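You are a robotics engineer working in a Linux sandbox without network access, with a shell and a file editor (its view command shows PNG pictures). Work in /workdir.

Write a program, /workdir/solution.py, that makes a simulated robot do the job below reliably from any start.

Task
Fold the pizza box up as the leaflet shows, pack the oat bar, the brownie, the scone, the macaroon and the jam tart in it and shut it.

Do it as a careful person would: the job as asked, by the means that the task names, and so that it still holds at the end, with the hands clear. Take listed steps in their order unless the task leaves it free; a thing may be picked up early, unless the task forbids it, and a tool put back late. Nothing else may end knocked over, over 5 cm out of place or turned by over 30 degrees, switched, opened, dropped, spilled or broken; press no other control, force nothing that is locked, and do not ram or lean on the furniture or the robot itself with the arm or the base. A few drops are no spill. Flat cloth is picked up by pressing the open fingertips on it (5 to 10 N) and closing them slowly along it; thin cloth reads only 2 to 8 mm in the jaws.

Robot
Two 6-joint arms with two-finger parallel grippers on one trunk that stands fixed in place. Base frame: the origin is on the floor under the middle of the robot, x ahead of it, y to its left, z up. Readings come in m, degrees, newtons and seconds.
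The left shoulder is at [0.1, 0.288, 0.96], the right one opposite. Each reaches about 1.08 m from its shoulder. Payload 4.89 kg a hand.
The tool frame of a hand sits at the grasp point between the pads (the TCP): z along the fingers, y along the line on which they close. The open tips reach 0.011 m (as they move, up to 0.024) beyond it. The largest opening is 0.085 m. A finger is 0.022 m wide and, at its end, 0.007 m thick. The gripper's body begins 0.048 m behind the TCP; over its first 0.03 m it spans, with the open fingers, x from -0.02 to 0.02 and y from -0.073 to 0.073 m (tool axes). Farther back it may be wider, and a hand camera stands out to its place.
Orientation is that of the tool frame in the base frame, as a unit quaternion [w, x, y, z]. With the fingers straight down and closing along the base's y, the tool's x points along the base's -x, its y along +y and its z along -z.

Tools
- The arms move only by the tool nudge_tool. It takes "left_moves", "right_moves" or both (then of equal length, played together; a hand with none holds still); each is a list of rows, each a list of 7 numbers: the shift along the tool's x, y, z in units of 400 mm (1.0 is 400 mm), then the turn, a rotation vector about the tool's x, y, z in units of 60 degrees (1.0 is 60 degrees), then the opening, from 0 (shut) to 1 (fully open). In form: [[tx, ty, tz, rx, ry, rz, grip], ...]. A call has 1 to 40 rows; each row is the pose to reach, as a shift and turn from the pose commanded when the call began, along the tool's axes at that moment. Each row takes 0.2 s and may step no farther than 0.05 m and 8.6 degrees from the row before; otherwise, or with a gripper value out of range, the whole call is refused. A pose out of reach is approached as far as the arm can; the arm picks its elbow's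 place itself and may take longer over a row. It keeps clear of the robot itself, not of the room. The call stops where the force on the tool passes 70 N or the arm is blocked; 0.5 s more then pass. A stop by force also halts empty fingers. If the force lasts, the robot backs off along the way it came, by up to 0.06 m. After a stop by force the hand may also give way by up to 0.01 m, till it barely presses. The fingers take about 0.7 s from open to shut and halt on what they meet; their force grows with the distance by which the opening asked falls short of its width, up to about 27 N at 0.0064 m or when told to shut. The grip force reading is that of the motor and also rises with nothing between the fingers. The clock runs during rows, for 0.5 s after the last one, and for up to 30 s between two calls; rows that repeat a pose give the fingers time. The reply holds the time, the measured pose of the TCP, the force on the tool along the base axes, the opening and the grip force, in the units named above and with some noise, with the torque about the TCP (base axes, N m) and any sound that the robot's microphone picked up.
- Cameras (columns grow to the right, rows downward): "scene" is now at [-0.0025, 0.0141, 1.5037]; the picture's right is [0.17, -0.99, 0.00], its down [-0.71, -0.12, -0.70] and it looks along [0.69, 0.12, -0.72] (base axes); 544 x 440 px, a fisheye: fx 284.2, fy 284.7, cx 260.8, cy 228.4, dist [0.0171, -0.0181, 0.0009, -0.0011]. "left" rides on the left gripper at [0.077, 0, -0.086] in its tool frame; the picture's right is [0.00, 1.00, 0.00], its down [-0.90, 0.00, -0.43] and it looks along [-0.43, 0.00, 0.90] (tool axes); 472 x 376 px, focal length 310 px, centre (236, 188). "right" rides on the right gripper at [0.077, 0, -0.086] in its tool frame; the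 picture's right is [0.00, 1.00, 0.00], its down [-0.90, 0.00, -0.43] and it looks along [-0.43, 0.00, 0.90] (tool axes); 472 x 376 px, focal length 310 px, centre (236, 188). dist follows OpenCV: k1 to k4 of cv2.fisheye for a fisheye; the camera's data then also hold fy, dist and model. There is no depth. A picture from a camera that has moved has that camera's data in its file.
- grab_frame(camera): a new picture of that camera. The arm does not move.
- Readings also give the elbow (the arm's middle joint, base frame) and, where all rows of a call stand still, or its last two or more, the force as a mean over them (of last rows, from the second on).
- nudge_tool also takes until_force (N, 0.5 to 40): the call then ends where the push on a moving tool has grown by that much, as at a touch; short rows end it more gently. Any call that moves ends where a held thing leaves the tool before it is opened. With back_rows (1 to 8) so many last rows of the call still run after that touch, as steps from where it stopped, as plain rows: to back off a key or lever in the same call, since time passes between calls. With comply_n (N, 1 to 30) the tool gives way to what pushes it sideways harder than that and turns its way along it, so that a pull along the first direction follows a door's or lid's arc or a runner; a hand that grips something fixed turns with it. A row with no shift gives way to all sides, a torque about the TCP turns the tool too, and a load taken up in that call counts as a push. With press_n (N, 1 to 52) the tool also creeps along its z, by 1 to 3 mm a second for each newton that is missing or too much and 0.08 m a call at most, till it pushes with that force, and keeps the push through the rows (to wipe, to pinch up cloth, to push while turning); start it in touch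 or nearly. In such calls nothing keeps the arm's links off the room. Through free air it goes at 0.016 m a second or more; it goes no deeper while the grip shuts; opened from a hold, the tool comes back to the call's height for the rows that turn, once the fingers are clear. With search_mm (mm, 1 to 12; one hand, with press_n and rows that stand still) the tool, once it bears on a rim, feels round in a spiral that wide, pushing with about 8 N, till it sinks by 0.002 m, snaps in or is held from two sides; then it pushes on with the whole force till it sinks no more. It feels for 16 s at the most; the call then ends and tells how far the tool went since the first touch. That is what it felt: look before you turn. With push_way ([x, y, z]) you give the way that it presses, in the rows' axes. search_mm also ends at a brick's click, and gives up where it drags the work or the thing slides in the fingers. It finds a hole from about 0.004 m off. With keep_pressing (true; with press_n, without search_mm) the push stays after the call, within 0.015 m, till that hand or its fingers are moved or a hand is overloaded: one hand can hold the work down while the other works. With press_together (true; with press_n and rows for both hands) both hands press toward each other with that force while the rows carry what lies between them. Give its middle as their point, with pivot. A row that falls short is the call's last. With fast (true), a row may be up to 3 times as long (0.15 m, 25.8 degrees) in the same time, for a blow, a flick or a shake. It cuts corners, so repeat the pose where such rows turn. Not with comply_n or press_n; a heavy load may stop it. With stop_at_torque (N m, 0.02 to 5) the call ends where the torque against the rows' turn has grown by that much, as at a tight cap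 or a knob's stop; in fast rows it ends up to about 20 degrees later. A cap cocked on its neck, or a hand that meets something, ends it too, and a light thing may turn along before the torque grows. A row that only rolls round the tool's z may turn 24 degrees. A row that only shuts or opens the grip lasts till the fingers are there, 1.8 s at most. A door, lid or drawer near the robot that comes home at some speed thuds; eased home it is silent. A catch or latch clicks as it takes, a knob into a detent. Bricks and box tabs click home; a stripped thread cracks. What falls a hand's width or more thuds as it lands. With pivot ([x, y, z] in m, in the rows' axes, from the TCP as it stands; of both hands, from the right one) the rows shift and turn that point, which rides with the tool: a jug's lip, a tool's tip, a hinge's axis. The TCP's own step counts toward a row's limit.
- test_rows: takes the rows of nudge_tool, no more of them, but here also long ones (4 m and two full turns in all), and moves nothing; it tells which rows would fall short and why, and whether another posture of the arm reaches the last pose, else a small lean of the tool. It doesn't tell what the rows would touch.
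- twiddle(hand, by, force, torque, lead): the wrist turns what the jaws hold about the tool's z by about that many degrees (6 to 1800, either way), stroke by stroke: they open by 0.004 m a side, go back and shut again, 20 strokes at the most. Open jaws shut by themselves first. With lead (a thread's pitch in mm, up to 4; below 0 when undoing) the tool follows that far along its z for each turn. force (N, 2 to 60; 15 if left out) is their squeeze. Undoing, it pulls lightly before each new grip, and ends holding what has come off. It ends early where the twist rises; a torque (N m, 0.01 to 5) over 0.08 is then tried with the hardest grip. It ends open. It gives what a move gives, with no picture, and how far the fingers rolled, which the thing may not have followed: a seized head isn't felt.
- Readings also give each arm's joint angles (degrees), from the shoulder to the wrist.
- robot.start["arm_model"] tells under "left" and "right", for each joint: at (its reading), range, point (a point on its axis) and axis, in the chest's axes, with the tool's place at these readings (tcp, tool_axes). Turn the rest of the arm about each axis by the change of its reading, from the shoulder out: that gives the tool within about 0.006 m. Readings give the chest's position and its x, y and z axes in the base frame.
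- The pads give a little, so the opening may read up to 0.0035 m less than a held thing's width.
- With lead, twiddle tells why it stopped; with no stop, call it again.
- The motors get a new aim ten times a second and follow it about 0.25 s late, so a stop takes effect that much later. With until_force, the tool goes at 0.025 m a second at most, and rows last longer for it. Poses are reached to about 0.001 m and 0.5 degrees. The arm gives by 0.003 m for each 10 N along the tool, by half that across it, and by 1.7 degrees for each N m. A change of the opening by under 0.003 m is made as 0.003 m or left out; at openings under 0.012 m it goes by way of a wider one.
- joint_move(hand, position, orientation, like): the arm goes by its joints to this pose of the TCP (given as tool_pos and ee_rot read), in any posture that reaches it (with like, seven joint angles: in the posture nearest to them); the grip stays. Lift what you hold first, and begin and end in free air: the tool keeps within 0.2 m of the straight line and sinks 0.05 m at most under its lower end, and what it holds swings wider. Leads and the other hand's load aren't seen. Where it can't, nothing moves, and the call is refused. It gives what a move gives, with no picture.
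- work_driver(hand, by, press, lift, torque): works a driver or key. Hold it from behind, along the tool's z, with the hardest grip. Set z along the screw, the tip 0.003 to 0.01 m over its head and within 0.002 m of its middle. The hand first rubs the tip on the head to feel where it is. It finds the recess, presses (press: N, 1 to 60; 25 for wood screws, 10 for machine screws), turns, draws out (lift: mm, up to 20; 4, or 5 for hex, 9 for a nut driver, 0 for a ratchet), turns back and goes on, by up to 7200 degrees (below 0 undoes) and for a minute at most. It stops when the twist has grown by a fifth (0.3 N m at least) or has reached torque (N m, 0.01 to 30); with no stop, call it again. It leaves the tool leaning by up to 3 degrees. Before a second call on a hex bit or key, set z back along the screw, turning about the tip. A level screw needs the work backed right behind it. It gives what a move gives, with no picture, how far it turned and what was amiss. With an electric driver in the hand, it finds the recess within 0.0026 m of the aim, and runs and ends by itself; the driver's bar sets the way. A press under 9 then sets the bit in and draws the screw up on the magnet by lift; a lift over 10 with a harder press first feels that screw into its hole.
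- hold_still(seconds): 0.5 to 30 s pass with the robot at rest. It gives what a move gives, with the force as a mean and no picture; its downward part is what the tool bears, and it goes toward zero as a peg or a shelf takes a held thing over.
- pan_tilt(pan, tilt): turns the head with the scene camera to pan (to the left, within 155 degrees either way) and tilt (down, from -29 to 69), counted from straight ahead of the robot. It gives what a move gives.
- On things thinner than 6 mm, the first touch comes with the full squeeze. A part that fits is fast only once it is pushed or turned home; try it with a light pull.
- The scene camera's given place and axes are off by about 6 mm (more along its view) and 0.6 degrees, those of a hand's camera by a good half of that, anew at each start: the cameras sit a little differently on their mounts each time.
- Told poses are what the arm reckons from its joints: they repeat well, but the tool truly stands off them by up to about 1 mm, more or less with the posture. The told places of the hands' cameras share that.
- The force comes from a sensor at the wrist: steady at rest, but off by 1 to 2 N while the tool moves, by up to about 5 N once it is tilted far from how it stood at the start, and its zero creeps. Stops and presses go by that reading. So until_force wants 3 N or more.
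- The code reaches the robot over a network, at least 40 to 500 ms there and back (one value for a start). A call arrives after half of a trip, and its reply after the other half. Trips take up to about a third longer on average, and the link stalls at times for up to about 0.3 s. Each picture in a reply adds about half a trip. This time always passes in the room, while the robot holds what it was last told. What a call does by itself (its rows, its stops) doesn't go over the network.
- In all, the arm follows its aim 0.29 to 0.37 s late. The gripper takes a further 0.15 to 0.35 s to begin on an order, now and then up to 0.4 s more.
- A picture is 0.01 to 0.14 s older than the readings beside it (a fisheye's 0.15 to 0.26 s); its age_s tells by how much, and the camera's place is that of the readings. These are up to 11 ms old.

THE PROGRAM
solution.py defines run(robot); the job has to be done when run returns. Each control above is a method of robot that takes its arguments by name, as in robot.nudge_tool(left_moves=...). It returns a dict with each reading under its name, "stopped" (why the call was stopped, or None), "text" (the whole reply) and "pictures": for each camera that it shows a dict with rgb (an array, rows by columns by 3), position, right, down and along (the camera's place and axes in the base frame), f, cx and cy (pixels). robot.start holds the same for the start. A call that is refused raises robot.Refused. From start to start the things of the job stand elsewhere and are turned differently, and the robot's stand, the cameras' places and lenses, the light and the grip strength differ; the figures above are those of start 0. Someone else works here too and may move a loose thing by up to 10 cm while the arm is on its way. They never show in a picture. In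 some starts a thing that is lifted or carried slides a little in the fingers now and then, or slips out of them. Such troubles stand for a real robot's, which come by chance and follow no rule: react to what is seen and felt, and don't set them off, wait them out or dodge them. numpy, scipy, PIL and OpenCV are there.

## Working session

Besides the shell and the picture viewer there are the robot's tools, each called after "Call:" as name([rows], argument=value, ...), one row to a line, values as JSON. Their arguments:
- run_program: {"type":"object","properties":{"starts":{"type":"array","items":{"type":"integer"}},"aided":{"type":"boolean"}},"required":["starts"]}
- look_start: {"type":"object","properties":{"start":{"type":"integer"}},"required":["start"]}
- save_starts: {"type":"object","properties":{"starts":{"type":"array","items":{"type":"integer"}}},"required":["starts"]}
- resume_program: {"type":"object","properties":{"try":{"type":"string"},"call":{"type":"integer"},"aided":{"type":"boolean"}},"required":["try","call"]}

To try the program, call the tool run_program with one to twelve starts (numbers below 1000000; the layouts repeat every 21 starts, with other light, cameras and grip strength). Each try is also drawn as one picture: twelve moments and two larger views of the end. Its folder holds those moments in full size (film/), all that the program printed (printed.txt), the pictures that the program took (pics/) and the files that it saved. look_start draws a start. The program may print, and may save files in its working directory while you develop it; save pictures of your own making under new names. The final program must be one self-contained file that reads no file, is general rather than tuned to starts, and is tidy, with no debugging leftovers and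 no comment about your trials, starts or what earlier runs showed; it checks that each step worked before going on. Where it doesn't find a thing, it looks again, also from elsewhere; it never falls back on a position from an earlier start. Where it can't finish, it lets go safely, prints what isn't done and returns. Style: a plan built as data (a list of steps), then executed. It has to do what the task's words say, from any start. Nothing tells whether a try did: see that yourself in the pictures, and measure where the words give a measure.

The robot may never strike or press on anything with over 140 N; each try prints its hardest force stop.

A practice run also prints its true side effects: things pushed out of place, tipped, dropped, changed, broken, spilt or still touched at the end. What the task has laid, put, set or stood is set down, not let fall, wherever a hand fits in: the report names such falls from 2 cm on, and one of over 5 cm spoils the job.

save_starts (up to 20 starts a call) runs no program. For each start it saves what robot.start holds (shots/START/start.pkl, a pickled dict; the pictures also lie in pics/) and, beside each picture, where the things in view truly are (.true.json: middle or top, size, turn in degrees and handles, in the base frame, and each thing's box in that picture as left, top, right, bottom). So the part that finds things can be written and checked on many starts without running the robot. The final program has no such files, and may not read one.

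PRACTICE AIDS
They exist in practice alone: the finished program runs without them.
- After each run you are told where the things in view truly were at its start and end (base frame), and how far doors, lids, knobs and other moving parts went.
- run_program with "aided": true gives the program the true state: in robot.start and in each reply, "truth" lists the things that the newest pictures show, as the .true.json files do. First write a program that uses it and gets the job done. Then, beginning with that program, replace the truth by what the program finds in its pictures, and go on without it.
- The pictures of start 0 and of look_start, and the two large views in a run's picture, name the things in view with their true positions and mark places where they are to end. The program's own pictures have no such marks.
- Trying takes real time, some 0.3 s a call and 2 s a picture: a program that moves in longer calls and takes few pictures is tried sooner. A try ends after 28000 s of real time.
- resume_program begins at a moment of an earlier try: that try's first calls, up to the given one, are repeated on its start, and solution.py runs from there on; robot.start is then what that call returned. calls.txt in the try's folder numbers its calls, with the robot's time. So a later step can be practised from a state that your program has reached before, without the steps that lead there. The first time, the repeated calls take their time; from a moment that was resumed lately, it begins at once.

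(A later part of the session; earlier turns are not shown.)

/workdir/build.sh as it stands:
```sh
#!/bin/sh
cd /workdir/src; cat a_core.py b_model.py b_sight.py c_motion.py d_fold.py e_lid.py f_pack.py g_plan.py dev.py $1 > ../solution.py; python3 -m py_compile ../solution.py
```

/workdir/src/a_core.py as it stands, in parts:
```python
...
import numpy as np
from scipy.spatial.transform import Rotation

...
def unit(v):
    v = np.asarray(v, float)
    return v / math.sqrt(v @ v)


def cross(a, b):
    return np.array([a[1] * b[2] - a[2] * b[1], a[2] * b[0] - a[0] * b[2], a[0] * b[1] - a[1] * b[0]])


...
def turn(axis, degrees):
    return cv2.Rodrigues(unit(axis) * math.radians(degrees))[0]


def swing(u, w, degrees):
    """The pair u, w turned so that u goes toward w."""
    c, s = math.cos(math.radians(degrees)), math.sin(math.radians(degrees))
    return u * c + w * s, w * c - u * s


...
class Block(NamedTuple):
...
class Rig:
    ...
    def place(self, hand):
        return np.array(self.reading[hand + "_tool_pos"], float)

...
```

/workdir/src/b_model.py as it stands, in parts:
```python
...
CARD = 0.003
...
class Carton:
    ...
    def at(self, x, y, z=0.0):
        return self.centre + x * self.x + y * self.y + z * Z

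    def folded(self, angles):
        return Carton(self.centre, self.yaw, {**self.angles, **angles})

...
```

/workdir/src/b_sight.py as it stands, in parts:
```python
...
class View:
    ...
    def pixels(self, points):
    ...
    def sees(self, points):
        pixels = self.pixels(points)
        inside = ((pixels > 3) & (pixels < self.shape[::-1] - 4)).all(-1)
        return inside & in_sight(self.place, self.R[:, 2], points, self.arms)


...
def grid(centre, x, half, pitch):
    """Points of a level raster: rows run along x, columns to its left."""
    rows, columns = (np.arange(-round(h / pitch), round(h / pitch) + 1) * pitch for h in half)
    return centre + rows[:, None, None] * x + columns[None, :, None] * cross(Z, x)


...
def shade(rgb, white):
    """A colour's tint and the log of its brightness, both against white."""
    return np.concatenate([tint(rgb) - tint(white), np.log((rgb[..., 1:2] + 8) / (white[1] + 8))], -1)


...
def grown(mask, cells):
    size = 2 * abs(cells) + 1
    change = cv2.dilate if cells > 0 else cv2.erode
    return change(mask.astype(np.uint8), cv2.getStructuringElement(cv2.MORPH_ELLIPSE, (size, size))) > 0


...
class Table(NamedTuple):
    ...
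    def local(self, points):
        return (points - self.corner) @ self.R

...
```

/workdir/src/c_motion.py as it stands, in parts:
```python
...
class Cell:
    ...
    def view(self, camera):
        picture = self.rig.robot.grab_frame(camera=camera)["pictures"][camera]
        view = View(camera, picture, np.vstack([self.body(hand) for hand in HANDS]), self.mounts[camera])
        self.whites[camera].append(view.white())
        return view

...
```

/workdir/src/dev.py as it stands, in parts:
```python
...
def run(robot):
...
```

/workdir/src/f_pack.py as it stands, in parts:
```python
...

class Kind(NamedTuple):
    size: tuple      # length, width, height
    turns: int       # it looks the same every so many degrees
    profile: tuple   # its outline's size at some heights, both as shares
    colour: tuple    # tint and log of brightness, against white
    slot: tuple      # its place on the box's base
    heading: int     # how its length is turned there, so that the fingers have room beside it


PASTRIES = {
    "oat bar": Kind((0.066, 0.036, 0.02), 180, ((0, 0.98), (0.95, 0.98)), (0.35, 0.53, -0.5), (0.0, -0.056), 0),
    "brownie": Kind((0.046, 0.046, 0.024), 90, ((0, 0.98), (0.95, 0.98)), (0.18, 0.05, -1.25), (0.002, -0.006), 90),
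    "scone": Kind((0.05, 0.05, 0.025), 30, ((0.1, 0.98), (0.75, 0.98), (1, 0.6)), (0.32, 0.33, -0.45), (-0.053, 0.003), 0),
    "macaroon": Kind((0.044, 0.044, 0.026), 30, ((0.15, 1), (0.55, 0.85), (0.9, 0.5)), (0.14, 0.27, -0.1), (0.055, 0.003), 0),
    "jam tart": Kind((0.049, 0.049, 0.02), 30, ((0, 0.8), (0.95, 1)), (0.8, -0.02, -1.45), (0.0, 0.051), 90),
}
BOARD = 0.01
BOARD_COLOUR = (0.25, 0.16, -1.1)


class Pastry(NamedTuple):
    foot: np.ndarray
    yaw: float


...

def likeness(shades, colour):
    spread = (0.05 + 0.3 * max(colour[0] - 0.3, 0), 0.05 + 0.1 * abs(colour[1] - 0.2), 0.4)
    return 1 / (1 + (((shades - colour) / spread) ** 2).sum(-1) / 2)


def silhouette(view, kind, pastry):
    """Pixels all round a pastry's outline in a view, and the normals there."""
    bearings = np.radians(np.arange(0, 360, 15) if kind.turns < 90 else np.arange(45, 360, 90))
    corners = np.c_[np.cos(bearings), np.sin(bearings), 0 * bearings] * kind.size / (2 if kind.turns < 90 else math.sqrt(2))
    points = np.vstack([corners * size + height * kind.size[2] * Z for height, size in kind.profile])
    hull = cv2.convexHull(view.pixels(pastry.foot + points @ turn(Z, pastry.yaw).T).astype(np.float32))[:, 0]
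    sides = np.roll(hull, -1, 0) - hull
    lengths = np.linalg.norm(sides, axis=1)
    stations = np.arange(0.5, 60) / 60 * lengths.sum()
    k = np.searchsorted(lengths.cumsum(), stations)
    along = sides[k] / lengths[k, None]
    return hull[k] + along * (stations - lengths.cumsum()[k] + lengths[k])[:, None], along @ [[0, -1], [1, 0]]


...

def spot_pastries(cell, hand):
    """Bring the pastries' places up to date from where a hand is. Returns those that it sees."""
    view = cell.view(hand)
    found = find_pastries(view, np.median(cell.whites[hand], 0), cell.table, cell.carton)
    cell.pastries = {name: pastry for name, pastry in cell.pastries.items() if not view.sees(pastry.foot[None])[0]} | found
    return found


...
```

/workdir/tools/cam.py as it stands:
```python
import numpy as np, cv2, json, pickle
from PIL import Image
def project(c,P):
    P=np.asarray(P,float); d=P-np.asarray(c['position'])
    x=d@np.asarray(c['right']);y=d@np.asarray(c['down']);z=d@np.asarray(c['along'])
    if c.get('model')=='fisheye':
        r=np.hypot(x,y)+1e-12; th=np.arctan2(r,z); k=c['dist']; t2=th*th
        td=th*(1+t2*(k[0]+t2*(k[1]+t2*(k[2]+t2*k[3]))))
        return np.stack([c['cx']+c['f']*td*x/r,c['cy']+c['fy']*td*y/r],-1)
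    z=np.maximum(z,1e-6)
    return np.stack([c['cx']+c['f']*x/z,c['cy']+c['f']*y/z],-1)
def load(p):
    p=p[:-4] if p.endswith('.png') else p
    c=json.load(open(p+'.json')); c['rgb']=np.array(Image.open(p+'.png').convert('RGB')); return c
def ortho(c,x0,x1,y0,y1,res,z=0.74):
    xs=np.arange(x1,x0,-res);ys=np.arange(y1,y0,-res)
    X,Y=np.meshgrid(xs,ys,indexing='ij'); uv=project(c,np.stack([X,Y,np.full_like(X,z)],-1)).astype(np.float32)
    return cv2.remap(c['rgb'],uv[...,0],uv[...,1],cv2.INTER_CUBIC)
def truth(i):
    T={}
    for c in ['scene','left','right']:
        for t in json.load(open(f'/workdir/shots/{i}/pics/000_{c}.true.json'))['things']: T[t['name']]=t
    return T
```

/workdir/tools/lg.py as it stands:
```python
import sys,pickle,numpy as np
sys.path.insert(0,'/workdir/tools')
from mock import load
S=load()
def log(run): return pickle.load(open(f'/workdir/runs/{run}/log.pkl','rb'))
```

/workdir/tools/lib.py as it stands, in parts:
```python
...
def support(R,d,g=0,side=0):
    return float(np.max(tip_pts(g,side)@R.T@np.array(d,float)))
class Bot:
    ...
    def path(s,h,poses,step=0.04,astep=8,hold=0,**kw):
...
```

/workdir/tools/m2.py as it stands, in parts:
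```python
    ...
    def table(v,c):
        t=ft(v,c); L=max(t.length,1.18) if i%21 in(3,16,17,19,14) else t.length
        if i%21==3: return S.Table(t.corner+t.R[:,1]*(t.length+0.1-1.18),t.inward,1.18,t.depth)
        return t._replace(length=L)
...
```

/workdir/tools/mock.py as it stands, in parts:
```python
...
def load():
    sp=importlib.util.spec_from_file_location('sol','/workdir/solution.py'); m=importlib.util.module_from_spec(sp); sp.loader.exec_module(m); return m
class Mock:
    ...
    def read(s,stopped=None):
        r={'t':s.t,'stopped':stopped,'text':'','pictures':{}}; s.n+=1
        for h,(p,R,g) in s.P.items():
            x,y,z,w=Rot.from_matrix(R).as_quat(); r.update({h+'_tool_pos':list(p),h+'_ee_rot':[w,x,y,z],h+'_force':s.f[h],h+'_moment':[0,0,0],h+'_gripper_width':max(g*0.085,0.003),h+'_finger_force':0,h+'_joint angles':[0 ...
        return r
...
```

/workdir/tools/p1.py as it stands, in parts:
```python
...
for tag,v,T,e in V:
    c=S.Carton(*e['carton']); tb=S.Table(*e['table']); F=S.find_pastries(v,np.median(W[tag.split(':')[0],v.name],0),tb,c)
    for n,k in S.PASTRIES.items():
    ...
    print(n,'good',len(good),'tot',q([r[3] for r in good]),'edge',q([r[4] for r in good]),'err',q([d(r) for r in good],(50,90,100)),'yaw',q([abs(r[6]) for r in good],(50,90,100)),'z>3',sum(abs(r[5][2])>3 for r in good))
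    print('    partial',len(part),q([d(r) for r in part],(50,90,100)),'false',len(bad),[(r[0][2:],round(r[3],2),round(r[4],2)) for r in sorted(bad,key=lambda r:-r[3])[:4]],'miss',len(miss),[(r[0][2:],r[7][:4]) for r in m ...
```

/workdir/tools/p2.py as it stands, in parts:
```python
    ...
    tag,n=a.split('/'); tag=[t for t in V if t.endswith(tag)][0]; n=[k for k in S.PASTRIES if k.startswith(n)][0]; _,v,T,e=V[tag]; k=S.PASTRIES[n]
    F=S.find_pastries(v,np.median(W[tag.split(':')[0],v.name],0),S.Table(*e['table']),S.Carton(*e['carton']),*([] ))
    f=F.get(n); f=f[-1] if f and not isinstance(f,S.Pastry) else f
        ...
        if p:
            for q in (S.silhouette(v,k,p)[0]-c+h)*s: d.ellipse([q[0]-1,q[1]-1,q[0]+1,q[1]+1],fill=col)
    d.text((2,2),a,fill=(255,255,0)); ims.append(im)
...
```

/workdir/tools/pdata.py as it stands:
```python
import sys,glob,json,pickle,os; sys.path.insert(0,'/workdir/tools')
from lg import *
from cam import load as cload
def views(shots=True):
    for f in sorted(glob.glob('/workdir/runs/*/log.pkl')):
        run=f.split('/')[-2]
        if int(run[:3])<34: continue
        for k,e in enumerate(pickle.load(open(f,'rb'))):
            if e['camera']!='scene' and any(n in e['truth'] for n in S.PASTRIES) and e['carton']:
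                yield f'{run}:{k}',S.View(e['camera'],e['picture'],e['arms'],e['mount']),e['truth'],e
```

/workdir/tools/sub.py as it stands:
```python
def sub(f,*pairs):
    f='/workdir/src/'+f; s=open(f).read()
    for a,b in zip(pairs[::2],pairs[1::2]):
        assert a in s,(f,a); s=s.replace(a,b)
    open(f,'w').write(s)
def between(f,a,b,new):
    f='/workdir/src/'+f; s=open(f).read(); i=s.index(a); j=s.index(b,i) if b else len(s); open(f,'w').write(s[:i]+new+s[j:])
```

```bash
cd /workdir && cat tools/sub.py && python3 - <<'E'
import sys; sys.path.insert(0,'tools')
from sub import *
between('f_pack.py','class Kind(NamedTuple):','class Pastry(NamedTuple):','''class Kind(NamedTuple):
    size: tuple      # length, width, height
    turns: int       # it looks the same every so many degrees
    top: tuple       # height and size, both as shares, of the outline that shows best from above
    colour: tuple    # tint and log of brightness within that outline, against white
    slot: tuple      # its place on the box's base
    heading: int     # how its length is turned there, so that the fingers have room beside it


PASTRIES = {
    "oat bar": Kind((0.066, 0.036, 0.02), 180, (0.9, 0.97), (0.35, 0.53, -0.5), (0.0, -0.056), 0),
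    "brownie": Kind((0.046, 0.046, 0.024), 90, (0.9, 0.925), (0.18, 0.05, -1.25), (0.002, -0.006), 90),
    "scone": Kind((0.05, 0.05, 0.025), 30, (0.67, 0.99), (0.32, 0.33, -0.45), (-0.053, 0.003), 0),
    "macaroon": Kind((0.044, 0.044, 0.026), 30, (0.4, 1.0), (0.14, 0.27, -0.1), (0.055, 0.003), 0),
    "jam tart": Kind((0.049, 0.049, 0.02), 30, (0.9, 0.775), (0.8, -0.02, -1.45), (0.0, 0.051), 90),
}
BOARD = 0.01
BOARD_COLOUR = (0.25, 0.16, -1.1)


''')
between('f_pack.py','def silhouette(view','def spot_pastries(','''def top_outline(kind, yaw):
    """Points just inside and just outside a pastry's outline, seen from its foot."""
    rays = np.array([swing(X, Y, bearing)[0] for bearing in range(3, 360, 6)])
    rings = []
    for margin in (-0.0018, 0.0018):
        half = np.array(kind.size) * kind.top[1] / 2 + margin
        rings.append(rays / np.linalg.norm(rays / half, np.inf if kind.turns >= 90 else 2, axis=1)[:, None])
    return np.array(rings) @ turn(Z, yaw).T + kind.top[0] * kind.size[2] * Z


def fit_pastry(view, white, kind, foot):
    """The place near a guess where a pastry's outline lies on edges with its colour inside, and how well it does."""
    best = (-1.0, Pastry(foot, 0.0))
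    for pitch, reach, yaws in ((0.002, 0.012, np.arange(0, kind.turns, 6)), (0.0005, 0.002, np.arange(-4, 5))):
        guess, best = best[1], (-1.0, None)
        feet = grid(guess.foot, X, (reach, reach), pitch).reshape(-1, 3)
        for yaw in guess.yaw + (yaws if kind.turns >= 90 else np.zeros(1)):
            inside, outside = (shade(view.at(view.pixels(feet[:, None] + ring)), white) for ring in top_outline(kind, yaw))
            step = np.linalg.norm((inside - outside) / (0.12, 0.12, 0.4), axis=-1)
            scores = (step / np.hypot(step, 1) * np.sqrt(likeness(inside, kind.colour))).mean(1)
            if scores.max() > best[0]:
                best = (scores.max(), Pastry(feet[scores.argmax()], yaw))
    return best


def find_pastries(view, white, table, carton, board):
    """The pastries that a view shows: patches of their colour, each with its outline round it."""
    pitch, top = 0.003, table.corner[2]
    points = grid(table.corner + table.R @ (table.depth / 2, table.length / 2, 0.028), table.inward,
                  (table.depth / 2 + 0.02, table.length / 2), pitch)
    seen = view.sees(points) & (np.linalg.norm(points - view.place, axis=-1) < 0.42)
    shades = shade(cv2.blur(view.at(view.pixels(points)), (3, 3)), white)
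    radius = np.linalg.norm(grid(np.zeros(3), X, (0.045, 0.045), pitch), axis=-1)
    core, ring = (mask / mask.sum() for mask in (radius < 0.016, (radius > 0.034) & (radius < 0.045)))
    wood = cv2.filter2D(1.0 * (likeness(shades, BOARD_COLOUR) > 0.35), -1, ring)
    whole, rated = grown(seen, -7), []
    for name, kind in PASTRIES.items():
        scores = cv2.filter2D(likeness(shades, kind.colour), -1, core - 0.7 * ring) * whole
        for _ in range(3):
            k = np.unravel_index(scores.argmax(), scores.shape)
            if scores[k] < 0.15:
                break
            on_board = wood[k] > 0.3 or (np.abs((points[k] - board.centre) @ board.R) < board.half)[:2].all()
            floor = top + (CARD if carton.contains(points[k]) else BOARD * on_board)
            ray = points[k] - view.place
            foot = view.place + ray * (floor + 0.8 * kind.size[2] - view.place[2]) / ray[2]
            edges, pastry = fit_pastry(view, white, kind, np.array([*foot[:2], floor]))
            rated.append((edges + 0.5 * scores[k], name, pastry, edges))
            scores[np.linalg.norm(points - points[k], axis=-1) < 0.03] = 0
    found = {}
    for score, name, pastry, edges in sorted(rated, key=lambda entry: -entry[0]):
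        if name not in found and all(np.linalg.norm(pastry.foot - other[2].foot) > 0.03 for other in found.values()):
            found[name] = (score, edges, pastry)
    return found


''')
sub('b_model.py','''    def folded(self, angles):''','''    def contains(self, point):
        return max(abs((point - self.centre) @ self.x), abs((point - self.centre) @ self.y)) < 0.092

    def folded(self, angles):''')
sub('f_pack.py','cell.table, cell.carton)','cell.table, cell.carton, cell.fixtures["board"])')
E
sed -i "s/,0),tb,c)/,0),tb,c,S.Block(*e['fixtures']['board']))/; s/(r\[0\]\[2:\],round(r\[3\],2),round(r\[4\],2))/(r[0][2:],round(float(r[3]),2),round(float(r[4]),2))/" tools/p1.py
python3 - <<'E'
s=open('/workdir/tools/p2.py').read()
s=s.replace(",*([] ))",",S.Block(*e['fixtures']['board']))").replace("(S.silhouette(v,k,p)[0]-c+h)","(v.pixels(p.foot+S.top_outline(k,p.yaw).mean(0))-c+h)")
open('/workdir/tools/p2.py','w').write(s)
s=open('/workdir/tools/pdata.py').read()
s=s.replace("            if e['camera']!='scene'","            if run.startswith('043') and k>=12: continue\n            if e['camera']!='scene' and e['step'][:4]!='shut'")
open('/workdir/tools/pdata.py','w').write(s)
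E
./build.sh && time python3 tools/p1.py
```

```text
def sub(f,*pairs):
    f='/workdir/src/'+f; s=open(f).read()
    for a,b in zip(pairs[::2],pairs[1::2]):
        assert a in s,(f,a); s=s.replace(a,b)
    open(f,'w').write(s)
def between(f,a,b,new):
    f='/workdir/src/'+f; s=open(f).read(); i=s.index(a); j=s.index(b,i) if b else len(s); open(f,'w').write(s[:i]+new+s[j:])
279 views 0.19 s each
oat bar good 35 tot [0.82, 0.92, 1.07, 1.2, 1.26] edge [0.6, 0.67, 0.78, 0.83, 0.86] err [1.57, 2.49, 11.72] yaw [1.0, 2.0, 2.0] z>3 0
    partial 4 [1.63, 7.18, 9.47] false 11 [('2_start20:40', 0.72, 0.52), ('2_start20:74', 0.62, 0.41), ('2_start20:26', 0.61, 0.43), ('2_start20:60', 0.51, 0.34)] miss 0 []
brownie good 29 tot [0.7, 0.79, 0.97, 1.08, 1.11] edge [0.52, 0.54, 0.65, 0.68, 0.72] err [1.26, 2.7, 3.39] yaw [1.0, 2.0, 3.0] z>3 0
    partial 2 [1.3, 1.62, 1.7] false 87 [('4_start0:50', 0.77, 0.45), ('4_start0:54', 0.75, 0.42), ('4_start0:49', 0.73, 0.43), ('2_start20:41', 0.68, 0.49)] miss 0 []
scone good 21 tot [0.76, 0.88, 0.94, 1.0, 1.01] edge [0.56, 0.58, 0.66, 0.69, 0.71] err [1.12, 3.08, 3.35] yaw [0.0, 0.0, 0.0] z>3 0
    partial 3 [1.52, 2.11, 2.25] false 201 [('2_start10:68', 0.62, 0.42), ('2_start10:64', 0.53, 0.33), ('2_start10:45', 0.52, 0.29), ('4_start20:38', 0.52, 0.36)] miss 0 []
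macaroon good 17 tot [0.62, 0.64, 0.95, 1.05, 1.07] edge [0.43, 0.45, 0.59, 0.68, 0.69] err [1.23, 2.64, 6.19] yaw [0.0, 0.0, 0.0] z>3 0
    partial 10 [3.98, 8.52, 14.44] false 246 [('4_start20:5', 0.78, 0.5), ('2_start20:5', 0.77, 0.49), ('2_start10:11', 0.77, 0.47), ('2_start10:12', 0.76, 0.47)] miss 0 []
jam tart good 10 tot [0.72, 0.74, 0.87, 0.99, 1.03] edge [0.47, 0.57, 0.63, 0.69, 0.71] err [0.92, 2.31, 2.57] yaw [0.0, 0.0, 0.0] z>3 0
    partial 7 [1.01, 7.09, 7.11] false 0 [] miss 1 [('2_start10:50', 'pack')]
real	0m56.096s
user	0m54.486s
sys	0m1.603s
```

```bash
cd /workdir && python3 - <<'E'
import pickle,numpy as np
out=pickle.load(open('/tmp/p1.pkl','rb'))
for n in ('oat bar','brownie','scone','macaroon','jam tart'):
    R=[r for r in out if r[1]==n and not r[8]]; d=lambda r:np.hypot(*r[5][:2])
    print(n,'low',[(r[0][2:],round(float(r[3]),2),round(float(d(r)),1),r[7][:4]) for r in sorted([r for r in R if d(r)<15 and r[2]],key=lambda r:r[3])[:4]])
    print('   err',[(r[0][2:],round(float(r[3]),2),round(float(d(r)),1),int(r[2])) for r in sorted([r for r in R if d(r)<15],key=lambda r:-d(r))[:4]])
    print('   false in pack',[(r[0][2:],round(float(r[3]),2)) for r in sorted([r for r in R if d(r)>=15 and r[7][:4]=='pack'],key=lambda r:-r[3])[:4]])
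E
python3 tools/p2.py 2_start20:40/oat 2_start20:74/oat 4_start0:50/bro 2_start20:41/bro 2_start10:68/sco 4_start20:5/mac 2_start10:11/mac 2_start10:50/jam 2_start20:77/mac 2_start20:77/jam
```

```text
oat bar low [('2_start20:45', 0.82, 1.4, 'pack'), ('2_start20:44', 0.89, 2.5, 'pack'), ('2_start10:44', 0.89, 1.2, 'pack'), ('3_start31:9', 0.92, 1.7, 'grip')]
   err [('3_start31:10', 0.95, 11.7, 1), ('2_start20:38', 0.82, 9.5, 0), ('2_start10:43', 1.14, 3.1, 1), ('2_start10:72', 1.06, 2.9, 1)]
   false in pack [('2_start20:74', 0.62), ('2_start20:60', 0.51), ('2_start20:59', 0.39), ('2_start20:58', 0.36)]
brownie low [('2_start20:45', 0.7, 1.9, 'pack'), ('2_start20:52', 0.73, 1.6, 'pack'), ('2_start10:50', 0.78, 0.9, 'pack'), ('2_start20:51', 0.79, 0.7, 'pack')]
   err [('2_start10:44', 0.93, 3.4, 1), ('2_start10:72', 1.11, 3.0, 1), ('2_start10:64', 1.04, 2.7, 1), ('2_start10:60', 1.06, 2.7, 1)]
   false in pack [('4_start0:50', 0.77), ('4_start0:54', 0.75), ('2_start20:72', 0.67), ('4_start0:52', 0.61)]
scone low [('2_start20:59', 0.76, 3.1, 'pack'), ('2_start20:63', 0.85, 0.9, 'pack'), ('2_start20:70', 0.88, 0.3, 'pack'), ('2_start10:43', 0.89, 2.4, 'pack')]
   err [('4_start0:52', 0.95, 3.3, 1), ('2_start10:44', 0.97, 3.2, 1), ('2_start20:59', 0.76, 3.1, 1), ('2_start10:43', 0.89, 2.4, 1)]
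   false in pack [('2_start10:68', 0.62), ('2_start10:64', 0.53), ('2_start10:45', 0.52), ('2_start10:60', 0.51)]
macaroon low [('2_start20:66', 0.62, 1.9, 'pack'), ('2_start20:69', 0.63, 0.4, 'pack'), ('2_start20:77', 0.64, 1.5, 'pack'), ('2_start20:65', 0.69, 0.7, 'pack')]
   err [('2_start10:58', 0.43, 14.4, 0), ('2_start10:44', 0.95, 7.9, 0), ('2_start20:59', 0.96, 6.2, 1), ('2_start20:45', 0.67, 5.4, 0)]
   false in pack [('2_start20:46', 0.63), ('2_start20:53', 0.58), ('2_start20:60', 0.55), ('2_start10:45', 0.53)]
jam tart low [('2_start20:76', 0.72, 1.8, 'pack'), ('3_start31:11', 0.74, 1.1, 'grip'), ('3_start31:8', 0.83, 0.9, 'grip'), ('2_start10:43', 0.83, 2.6, 'pack')]
   err [('2_start10:51', 0.46, 7.1, 0), ('2_start10:57', 0.57, 7.1, 0), ('2_start10:43', 0.83, 2.6, 1), ('2_start20:73', 0.86, 2.3, 1)]
   false in pack []
```

View /workdir/view/a.png

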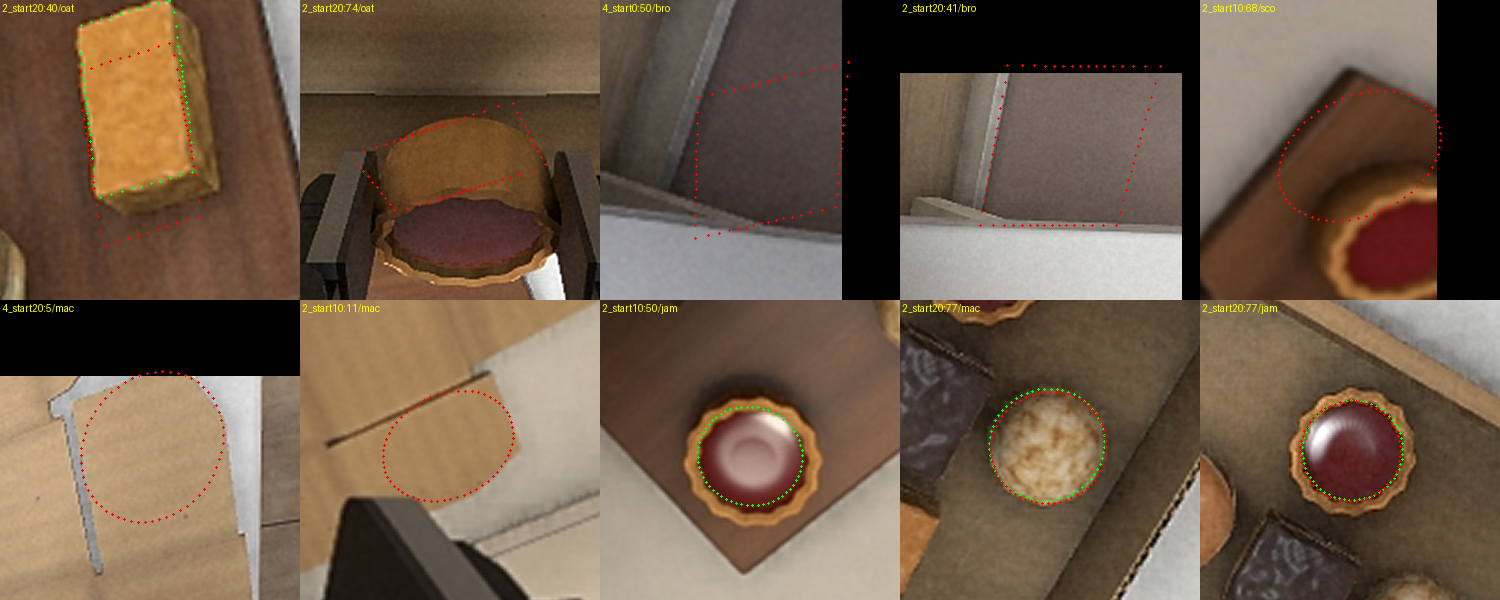

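```bash
cd /workdir && cat > tools/p3.py <<'E'
import sys; sys.path.insert(0,'/workdir/tools')
from pdata import *
import collections
W=collections.defaultdict(list); V=list(views())
for tag,v,T,e in V: W[tag.split(':')[0],v.name].append(v.white())
np.set_printoptions(precision=2,suppress=True,linewidth=200)
for n,k in S.PASTRIES.items():
    I=[];C=[]
    for tag,v,T,e in V:
        t=T.get(n)
        if not t: continue
        p=np.array([*t['centre'][:2],t['foot_top_z'][0]])
        if p[2]<0.756 and np.linalg.norm(p-v.place)<0.4 and v.sees(S.grid(p+[0,0,0.015],S.X,(0.025,0.025),0.025)).all():
            white=np.median(W[tag.split(':')[0],v.name],0); ring=S.top_outline(k,t['yaw'])[0]
            I.append(S.shade(v.at(v.pixels(p+ring)[None]),white)[0]); C.append(S.shade(v.at(v.pixels(p+ring*[.65,.65,1])[None]),white)[0])
    for lab,A in (('rim',np.array(I)),('core',np.array(C))):
        M=np.median(A,1); print(n,lab,len(A),'pix 10/50/90',*np.percentile(A.reshape(-1,3),(10,50,90),axis=0).T,' view min/max',*np.c_[M.min(0),M.max(0)])
E
python3 tools/p3.py
```

```text
oat bar rim 35 pix 10/50/90 [0.31 0.35 0.39] [0.42 0.51 0.6 ] [-0.99 -0.64 -0.36]  view min/max [0.31 0.4 ] [0.45 0.59] [-0.92 -0.39]
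oat bar core 35 pix 10/50/90 [0.3  0.35 0.4 ] [0.36 0.51 0.62] [-0.8  -0.51 -0.29]  view min/max [0.31 0.42] [0.35 0.61] [-0.94 -0.27]
brownie rim 29 pix 10/50/90 [0.13 0.21 0.27] [0.02 0.07 0.17] [-1.6  -1.36 -1.01]  view min/max [0.15 0.27] [0.04 0.17] [-1.74 -1.  ]
brownie core 29 pix 10/50/90 [0.11 0.19 0.25] [0.01 0.05 0.08] [-1.54 -1.3  -1.01]  view min/max [0.11 0.27] [0.01 0.09] [-1.64 -1.04]
scone rim 21 pix 10/50/90 [0.27 0.32 0.37] [0.31 0.39 0.46] [-0.93 -0.63 -0.34]  view min/max [0.29 0.36] [0.37 0.4 ] [-0.89 -0.29]
scone core 21 pix 10/50/90 [0.25 0.32 0.39] [0.22 0.34 0.42] [-0.78 -0.39 -0.17]  view min/max [0.27 0.39] [0.3  0.39] [-0.84 -0.16]
macaroon rim 17 pix 10/50/90 [0.12 0.18 0.24] [0.21 0.28 0.37] [-0.9  -0.47 -0.13]  view min/max [0.15 0.23] [0.26 0.33] [-0.74 -0.21]
macaroon core 17 pix 10/50/90 [0.1  0.15 0.22] [0.19 0.28 0.38] [-0.55 -0.2   0.04]  view min/max [0.1  0.23] [0.25 0.35] [-0.55  0.08]
jam tart rim 11 pix 10/50/90 [0.28 0.81 1.03] [-0.05  0.04  0.34] [-1.95 -1.68 -0.58]  view min/max [0.59 0.96] [-0.02  0.25] [-1.95 -0.96]
jam tart core 11 pix 10/50/90 [0.24 0.82 0.98] [-0.08 -0.04 -0.  ] [-1.81 -1.58 -0.49]  view min/max [0.19 0.96] [-0.08 -0.01] [-1.85 -0.34]
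```

```bash
cd /workdir && python3 - <<'E'
import sys; sys.path.insert(0,'tools')
from sub import *
sub('f_pack.py','(0.35, 0.53, -0.5)','(0.35, 0.51, -0.58)','(0.18, 0.05, -1.25)','(0.19, 0.05, -1.33)','(0.32, 0.33, -0.45)','(0.32, 0.37, -0.5)','(0.14, 0.27, -0.1)','(0.17, 0.28, -0.33)','(0.8, -0.02, -1.45)','(0.8, 0.0, -1.55)',
'''            scores = (step / np.hypot(step, 1) * np.sqrt(likeness(inside, kind.colour))).mean(1)
''','''            support = step / np.hypot(step, 1) * np.sqrt(likeness(inside, kind.colour))
            scores = 0.6 * support.mean(1) + 0.4 * uniform_filter1d(support, 12, mode="wrap").min(1)
''',
'(radius < 0.016, (radius > 0.034) & (radius < 0.045))','(abs(radius - 0.013) < 0.005, abs(radius - 0.04) < 0.006)',
'''    whole, rated = grown(seen, -7), []''','''    whole, rated = grown(seen, -6) & (table.local(points)[..., 0] < table.depth - 0.02), []''',
'''            rated.append((edges + 0.5 * scores[k], name, pastry, edges))
''','''            if view.sees(pastry.foot + top_outline(kind, pastry.yaw)[1]).mean() > 0.9:
                rated.append((edges + 0.5 * scores[k], name, pastry, edges))
''')
sub('a_core.py','from scipy.spatial','from scipy.ndimage import uniform_filter1d\nfrom scipy.spatial')
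E
cat >> tools/p1.py <<'E'
for n in S.PASTRIES:
    R=[r for r in out if r[1]==n and not r[8]]; d=lambda r:np.hypot(*r[5][:2])
    print(n,'low',[(r[0][2:],round(float(r[3]),2),round(float(d(r)),1)) for r in sorted([r for r in R if d(r)<15 and r[2]],key=lambda r:r[3])[:3]],'err',[(r[0][2:],round(float(r[3]),2),round(float(d(r)),1),int(r[2])) for r in sorted([r for r in R if d(r)<15],key=lambda r:-d(r))[:3]])
E
./build.sh && time python3 tools/p1.py
```

```text
279 views 0.21 s each
oat bar good 35 tot [0.82, 1.01, 1.05, 1.12, 1.2] edge [0.6, 0.69, 0.74, 0.79, 0.83] err [1.48, 2.41, 2.64] yaw [1.0, 1.0, 2.0] z>3 0
    partial 4 [1.75, 8.4, 11.12] false 17 [('4_start10:37', 0.47, 0.37), ('4_start20:51', 0.43, 0.33), ('4_start20:47', 0.43, 0.33), ('4_start0:31', 0.42, 0.34)] miss 0 []
brownie good 29 tot [0.67, 0.77, 0.92, 1.02, 1.08] edge [0.47, 0.5, 0.62, 0.64, 0.67] err [1.28, 2.79, 3.04] yaw [2.0, 3.0, 3.0] z>3 0
    partial 1 [1.08, 1.08, 1.08] false 22 [('2_start20:58', 0.51, 0.3), ('2_start10:57', 0.46, 0.27), ('2_start20:65', 0.42, 0.21), ('2_start20:66', 0.41, 0.25)] miss 0 []
scone good 21 tot [0.78, 0.9, 0.97, 1.07, 1.07] edge [0.56, 0.6, 0.68, 0.75, 0.76] err [0.95, 2.85, 3.49] yaw [0.0, 0.0, 0.0] z>3 0
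    partial 3 [1.99, 11.95, 14.44] false 85 [('4_start20:33', 0.39, 0.26), ('2_start20:21', 0.39, 0.27), ('2_start20:53', 0.38, 0.21), ('2_start20:26', 0.37, 0.25)] miss 0 []
macaroon good 16 tot [0.57, 0.75, 0.89, 1.02, 1.04] edge [0.31, 0.48, 0.64, 0.69, 0.69] err [1.29, 5.69, 8.44] yaw [0.0, 0.0, 0.0] z>3 0
    partial 6 [3.8, 6.26, 7.54] false 201 [('4_start20:26', 0.65, 0.34), ('2_start10:4', 0.64, 0.32), ('7_start20:0', 0.64, 0.33), ('4_start10:4', 0.63, 0.32)] miss 1 [('2_start20:69', 'pack')]
jam tart good 10 tot [0.55, 0.56, 0.78, 1.01, 1.01] edge [0.37, 0.43, 0.57, 0.72, 0.73] err [0.96, 2.02, 2.57] yaw [0.0, 0.0, 0.0] z>3 0
    partial 4 [0.59, 1.28, 1.58] false 0 [] miss 1 [('2_start10:50', 'pack')]
oat bar low [('2_start20:45', 0.82, 1.2), ('2_start10:44', 0.88, 0.8), ('2_start20:44', 1.0, 0.6)] err [('2_start20:42', 0.58, 11.1, 0), ('2_start10:72', 1.1, 2.6, 1), ('2_start10:43', 1.03, 2.6, 1)]
brownie low [('2_start20:45', 0.67, 1.9), ('2_start20:52', 0.73, 1.7), ('2_start10:50', 0.75, 0.5)] err [('2_start10:44', 0.82, 3.0, 1), ('2_start10:64', 0.97, 3.0, 1), ('2_start10:72', 1.08, 3.0, 1)]
scone low [('2_start20:59', 0.78, 2.9), ('2_start20:63', 0.84, 0.7), ('2_start20:76', 0.9, 1.3)] err [('2_start20:42', 0.46, 14.4, 0), ('4_start0:52', 0.93, 3.5, 1), ('2_start10:44', 1.03, 3.2, 1)]
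macaroon low [('2_start20:76', 0.57, 7.9), ('2_start20:77', 0.74, 3.4), ('2_start20:66', 0.76, 2.1)] err [('2_start20:59', 0.87, 8.4, 1), ('2_start20:76', 0.57, 7.9, 1), ('2_start10:44', 0.85, 7.5, 0)]
jam tart low [('2_start20:76', 0.55, 1.3), ('3_start31:11', 0.56, 1.1), ('2_start10:43', 0.6, 2.6)] err [('2_start10:43', 0.6, 2.6, 1), ('2_start20:73', 0.84, 2.0, 1), ('2_start20:66', 0.75, 1.6, 0)]
real	1m0.285s
user	0m59.004s
sys	0m1.443s
```

```bash
cd /workdir && python3 tools/p2.py 2_start20:59/mac 2_start20:76/mac 2_start10:44/mac 2_start20:69/mac 2_start20:66/mac 2_start10:50/jam 3_start31:11/jam 2_start20:76/jam 2_start20:45/bro 2_start20:42/oat
```

```text
(no output)
```

View /workdir/view/a.png

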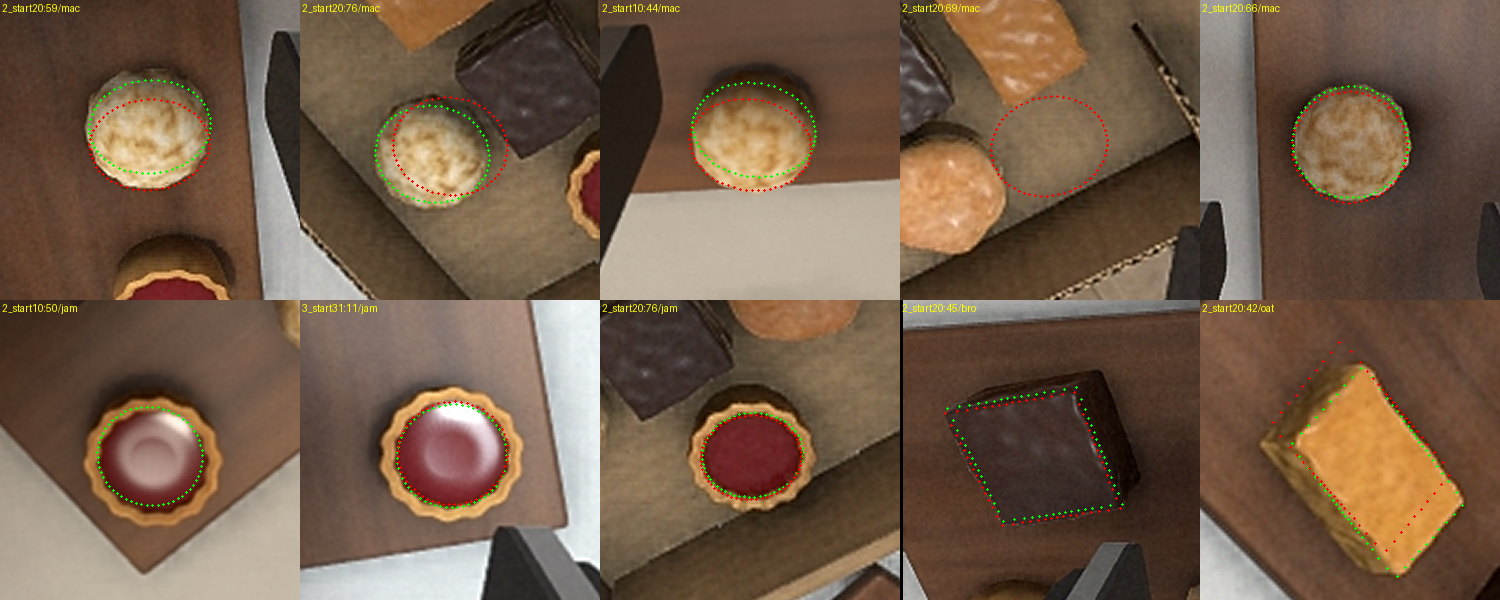

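```bash
cd /workdir && python3 - <<'E'
import sys; sys.path.insert(0,'tools')
from sub import *
between('f_pack.py','class Kind(NamedTuple):','class Pastry(NamedTuple):','''class Kind(NamedTuple):
    size: tuple      # length, width, height
    turns: int       # it looks the same every so many degrees
    top: tuple       # the outline that shows from above: its height and size as shares, and how domed it is
    colours: list    # tint and log of brightness within that outline, against white
    slot: tuple      # its place on the box's base
    heading: int     # how its length is turned there, so that the fingers have room beside it


GLOSSY_JAM = [(0.8, 0.0, -1.55), (0.5, -0.03, -1.0), (0.27, -0.04, -0.45)]
PASTRIES = {
    "oat bar": Kind((0.066, 0.036, 0.02), 180, (0.9, 0.97, 0), [(0.35, 0.51, -0.58)], (0.0, -0.056), 0),
    "brownie": Kind((0.046, 0.046, 0.024), 90, (0.9, 0.925, 0), [(0.19, 0.05, -1.33)], (0.002, -0.006), 90),
    "scone": Kind((0.05, 0.05, 0.025), 30, (0.67, 0.99, 0.3), [(0.32, 0.37, -0.5)], (-0.053, 0.003), 0),
    "macaroon": Kind((0.044, 0.044, 0.026), 30, (0.42, 0.98, 0.9), [(0.17, 0.28, -0.33)], (0.055, 0.003), 0),
    "jam tart": Kind((0.049, 0.049, 0.02), 30, (0.9, 0.775, 0), GLOSSY_JAM, (0.0, 0.051), 90),
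}
BOARD = 0.01
BOARD_COLOURS = [(0.25, 0.16, -1.1)]


''')
between('f_pack.py','def likeness(','def fit_pastry(','''def likeness(shades, colours):
    spreads = [(0.05 + 0.3 * max(red - 0.3, 0), 0.05 + 0.1 * abs(yellow - 0.2), 0.4) for red, yellow, _ in colours]
    return 1 / (1 + (((shades[..., None, :] - colours) / spreads) ** 2).sum(-1).min(-1) / 2)


def top_outline(kind, pastry, eye):
    """Points just inside and just outside the outline that a pastry shows to an eye, seen from its foot."""
    height, size, domed = kind.top
    rays = np.array([swing(X, Y, bearing)[0] for bearing in range(3, 360, 6)])
    rings = []
    for margin in (-0.0018, 0.0018):
        half = np.array(kind.size) * size / 2 + margin
        rings.append(rays / np.linalg.norm(rays / half, np.inf if kind.turns >= 90 else 2, axis=1)[:, None])
    facing = cv2.Rodrigues(domed * cross(Z, unit(eye - pastry.foot)))[0]
    return np.array(rings) @ (facing @ turn(Z, pastry.yaw)).T + height * kind.size[2] * Z


''')
sub('f_pack.py','''            inside, outside = (shade(view.at(view.pixels(feet[:, None] + ring)), white) for ring in top_outline(kind, yaw))
''','''            inside, outside = (shade(view.at(view.pixels(feet[:, None] + ring)), white)
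                               for ring in top_outline(kind, Pastry(foot, yaw), view.place))
''','kind.colour)','kind.colours)','BOARD_COLOUR)','BOARD_COLOURS)','top_outline(kind, pastry.yaw)[1]','top_outline(kind, pastry, view.place)[1]')
E
sed -i 's/S.top_outline(k,p.yaw)/S.top_outline(k,p,v.place)/' tools/p2.py
./build.sh && time python3 tools/p1.py
```

```text
279 views 0.21 s each
oat bar good 35 tot [0.82, 1.01, 1.05, 1.12, 1.2] edge [0.6, 0.69, 0.74, 0.79, 0.83] err [1.48, 2.41, 2.64] yaw [1.0, 1.0, 2.0] z>3 0
    partial 4 [1.75, 8.4, 11.12] false 18 [('4_start10:37', 0.47, 0.37), ('4_start20:51', 0.43, 0.33), ('4_start20:47', 0.43, 0.33), ('4_start0:31', 0.42, 0.34)] miss 0 []
brownie good 29 tot [0.67, 0.77, 0.92, 1.02, 1.08] edge [0.47, 0.5, 0.62, 0.64, 0.67] err [1.28, 2.79, 3.04] yaw [2.0, 3.0, 3.0] z>3 0
    partial 1 [1.08, 1.08, 1.08] false 22 [('2_start20:58', 0.51, 0.3), ('2_start10:57', 0.46, 0.27), ('2_start20:65', 0.42, 0.21), ('2_start20:66', 0.41, 0.25)] miss 0 []
scone good 21 tot [0.72, 0.84, 0.96, 1.07, 1.07] edge [0.49, 0.55, 0.66, 0.75, 0.76] err [0.97, 2.02, 2.22] yaw [0.0, 0.0, 0.0] z>3 0
    partial 2 [0.74, 0.85, 0.87] false 81 [('2_start20:26', 0.37, 0.25), ('2_start20:42', 0.36, 0.23), ('2_start20:52', 0.36, 0.25), ('4_start10:26', 0.35, 0.2)] miss 0 []
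macaroon good 16 tot [0.58, 0.74, 0.89, 1.02, 1.03] edge [0.32, 0.48, 0.65, 0.7, 0.7] err [1.29, 2.42, 7.09] yaw [0.0, 0.0, 0.0] z>3 0
    partial 6 [1.16, 1.83, 1.83] false 197 [('4_start20:26', 0.66, 0.35), ('4_start10:14', 0.65, 0.34), ('4_start10:15', 0.65, 0.34), ('4_start0:15', 0.64, 0.35)] miss 1 [('2_start20:69', 'pack')]
jam tart good 11 tot [0.55, 0.7, 0.83, 1.0, 1.01] edge [0.37, 0.51, 0.59, 0.72, 0.73] err [0.96, 2.52, 3.03] yaw [0.0, 0.0, 0.0] z>3 0
    partial 4 [0.84, 1.18, 1.29] false 0 [] miss 0 []
oat bar low [('2_start20:45', 0.82, 1.2), ('2_start10:44', 0.88, 0.8), ('2_start20:44', 1.0, 0.6)] err [('2_start20:42', 0.58, 11.1, 0), ('2_start10:72', 1.1, 2.6, 1), ('2_start10:43', 1.03, 2.6, 1)]
brownie low [('2_start20:45', 0.67, 1.9), ('2_start20:52', 0.73, 1.7), ('2_start10:50', 0.75, 0.5)] err [('2_start10:44', 0.82, 3.0, 1), ('2_start10:64', 0.97, 3.0, 1), ('2_start10:72', 1.08, 3.0, 1)]
scone low [('2_start20:59', 0.72, 0.7), ('2_start20:63', 0.84, 0.7), ('2_start10:44', 0.84, 1.4)] err [('4_start0:52', 0.87, 2.2, 1), ('2_start10:43', 0.96, 2.2, 1), ('2_start10:58', 0.96, 2.0, 1)]
macaroon low [('2_start20:76', 0.58, 7.1), ('2_start20:77', 0.72, 0.6), ('2_start20:66', 0.76, 0.3)] err [('2_start20:76', 0.58, 7.1, 1), ('2_start20:51', 0.89, 2.5, 1), ('2_start10:43', 0.89, 2.4, 1)]
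jam tart low [('2_start20:76', 0.55, 1.3), ('2_start10:43', 0.7, 3.0), ('3_start31:8', 0.71, 0.6)] err [('2_start10:43', 0.7, 3.0, 1), ('2_start10:50', 0.78, 2.5, 1), ('2_start20:73', 0.83, 2.0, 1)]
real	1m1.325s
user	1m0.095s
sys	0m1.335s
```

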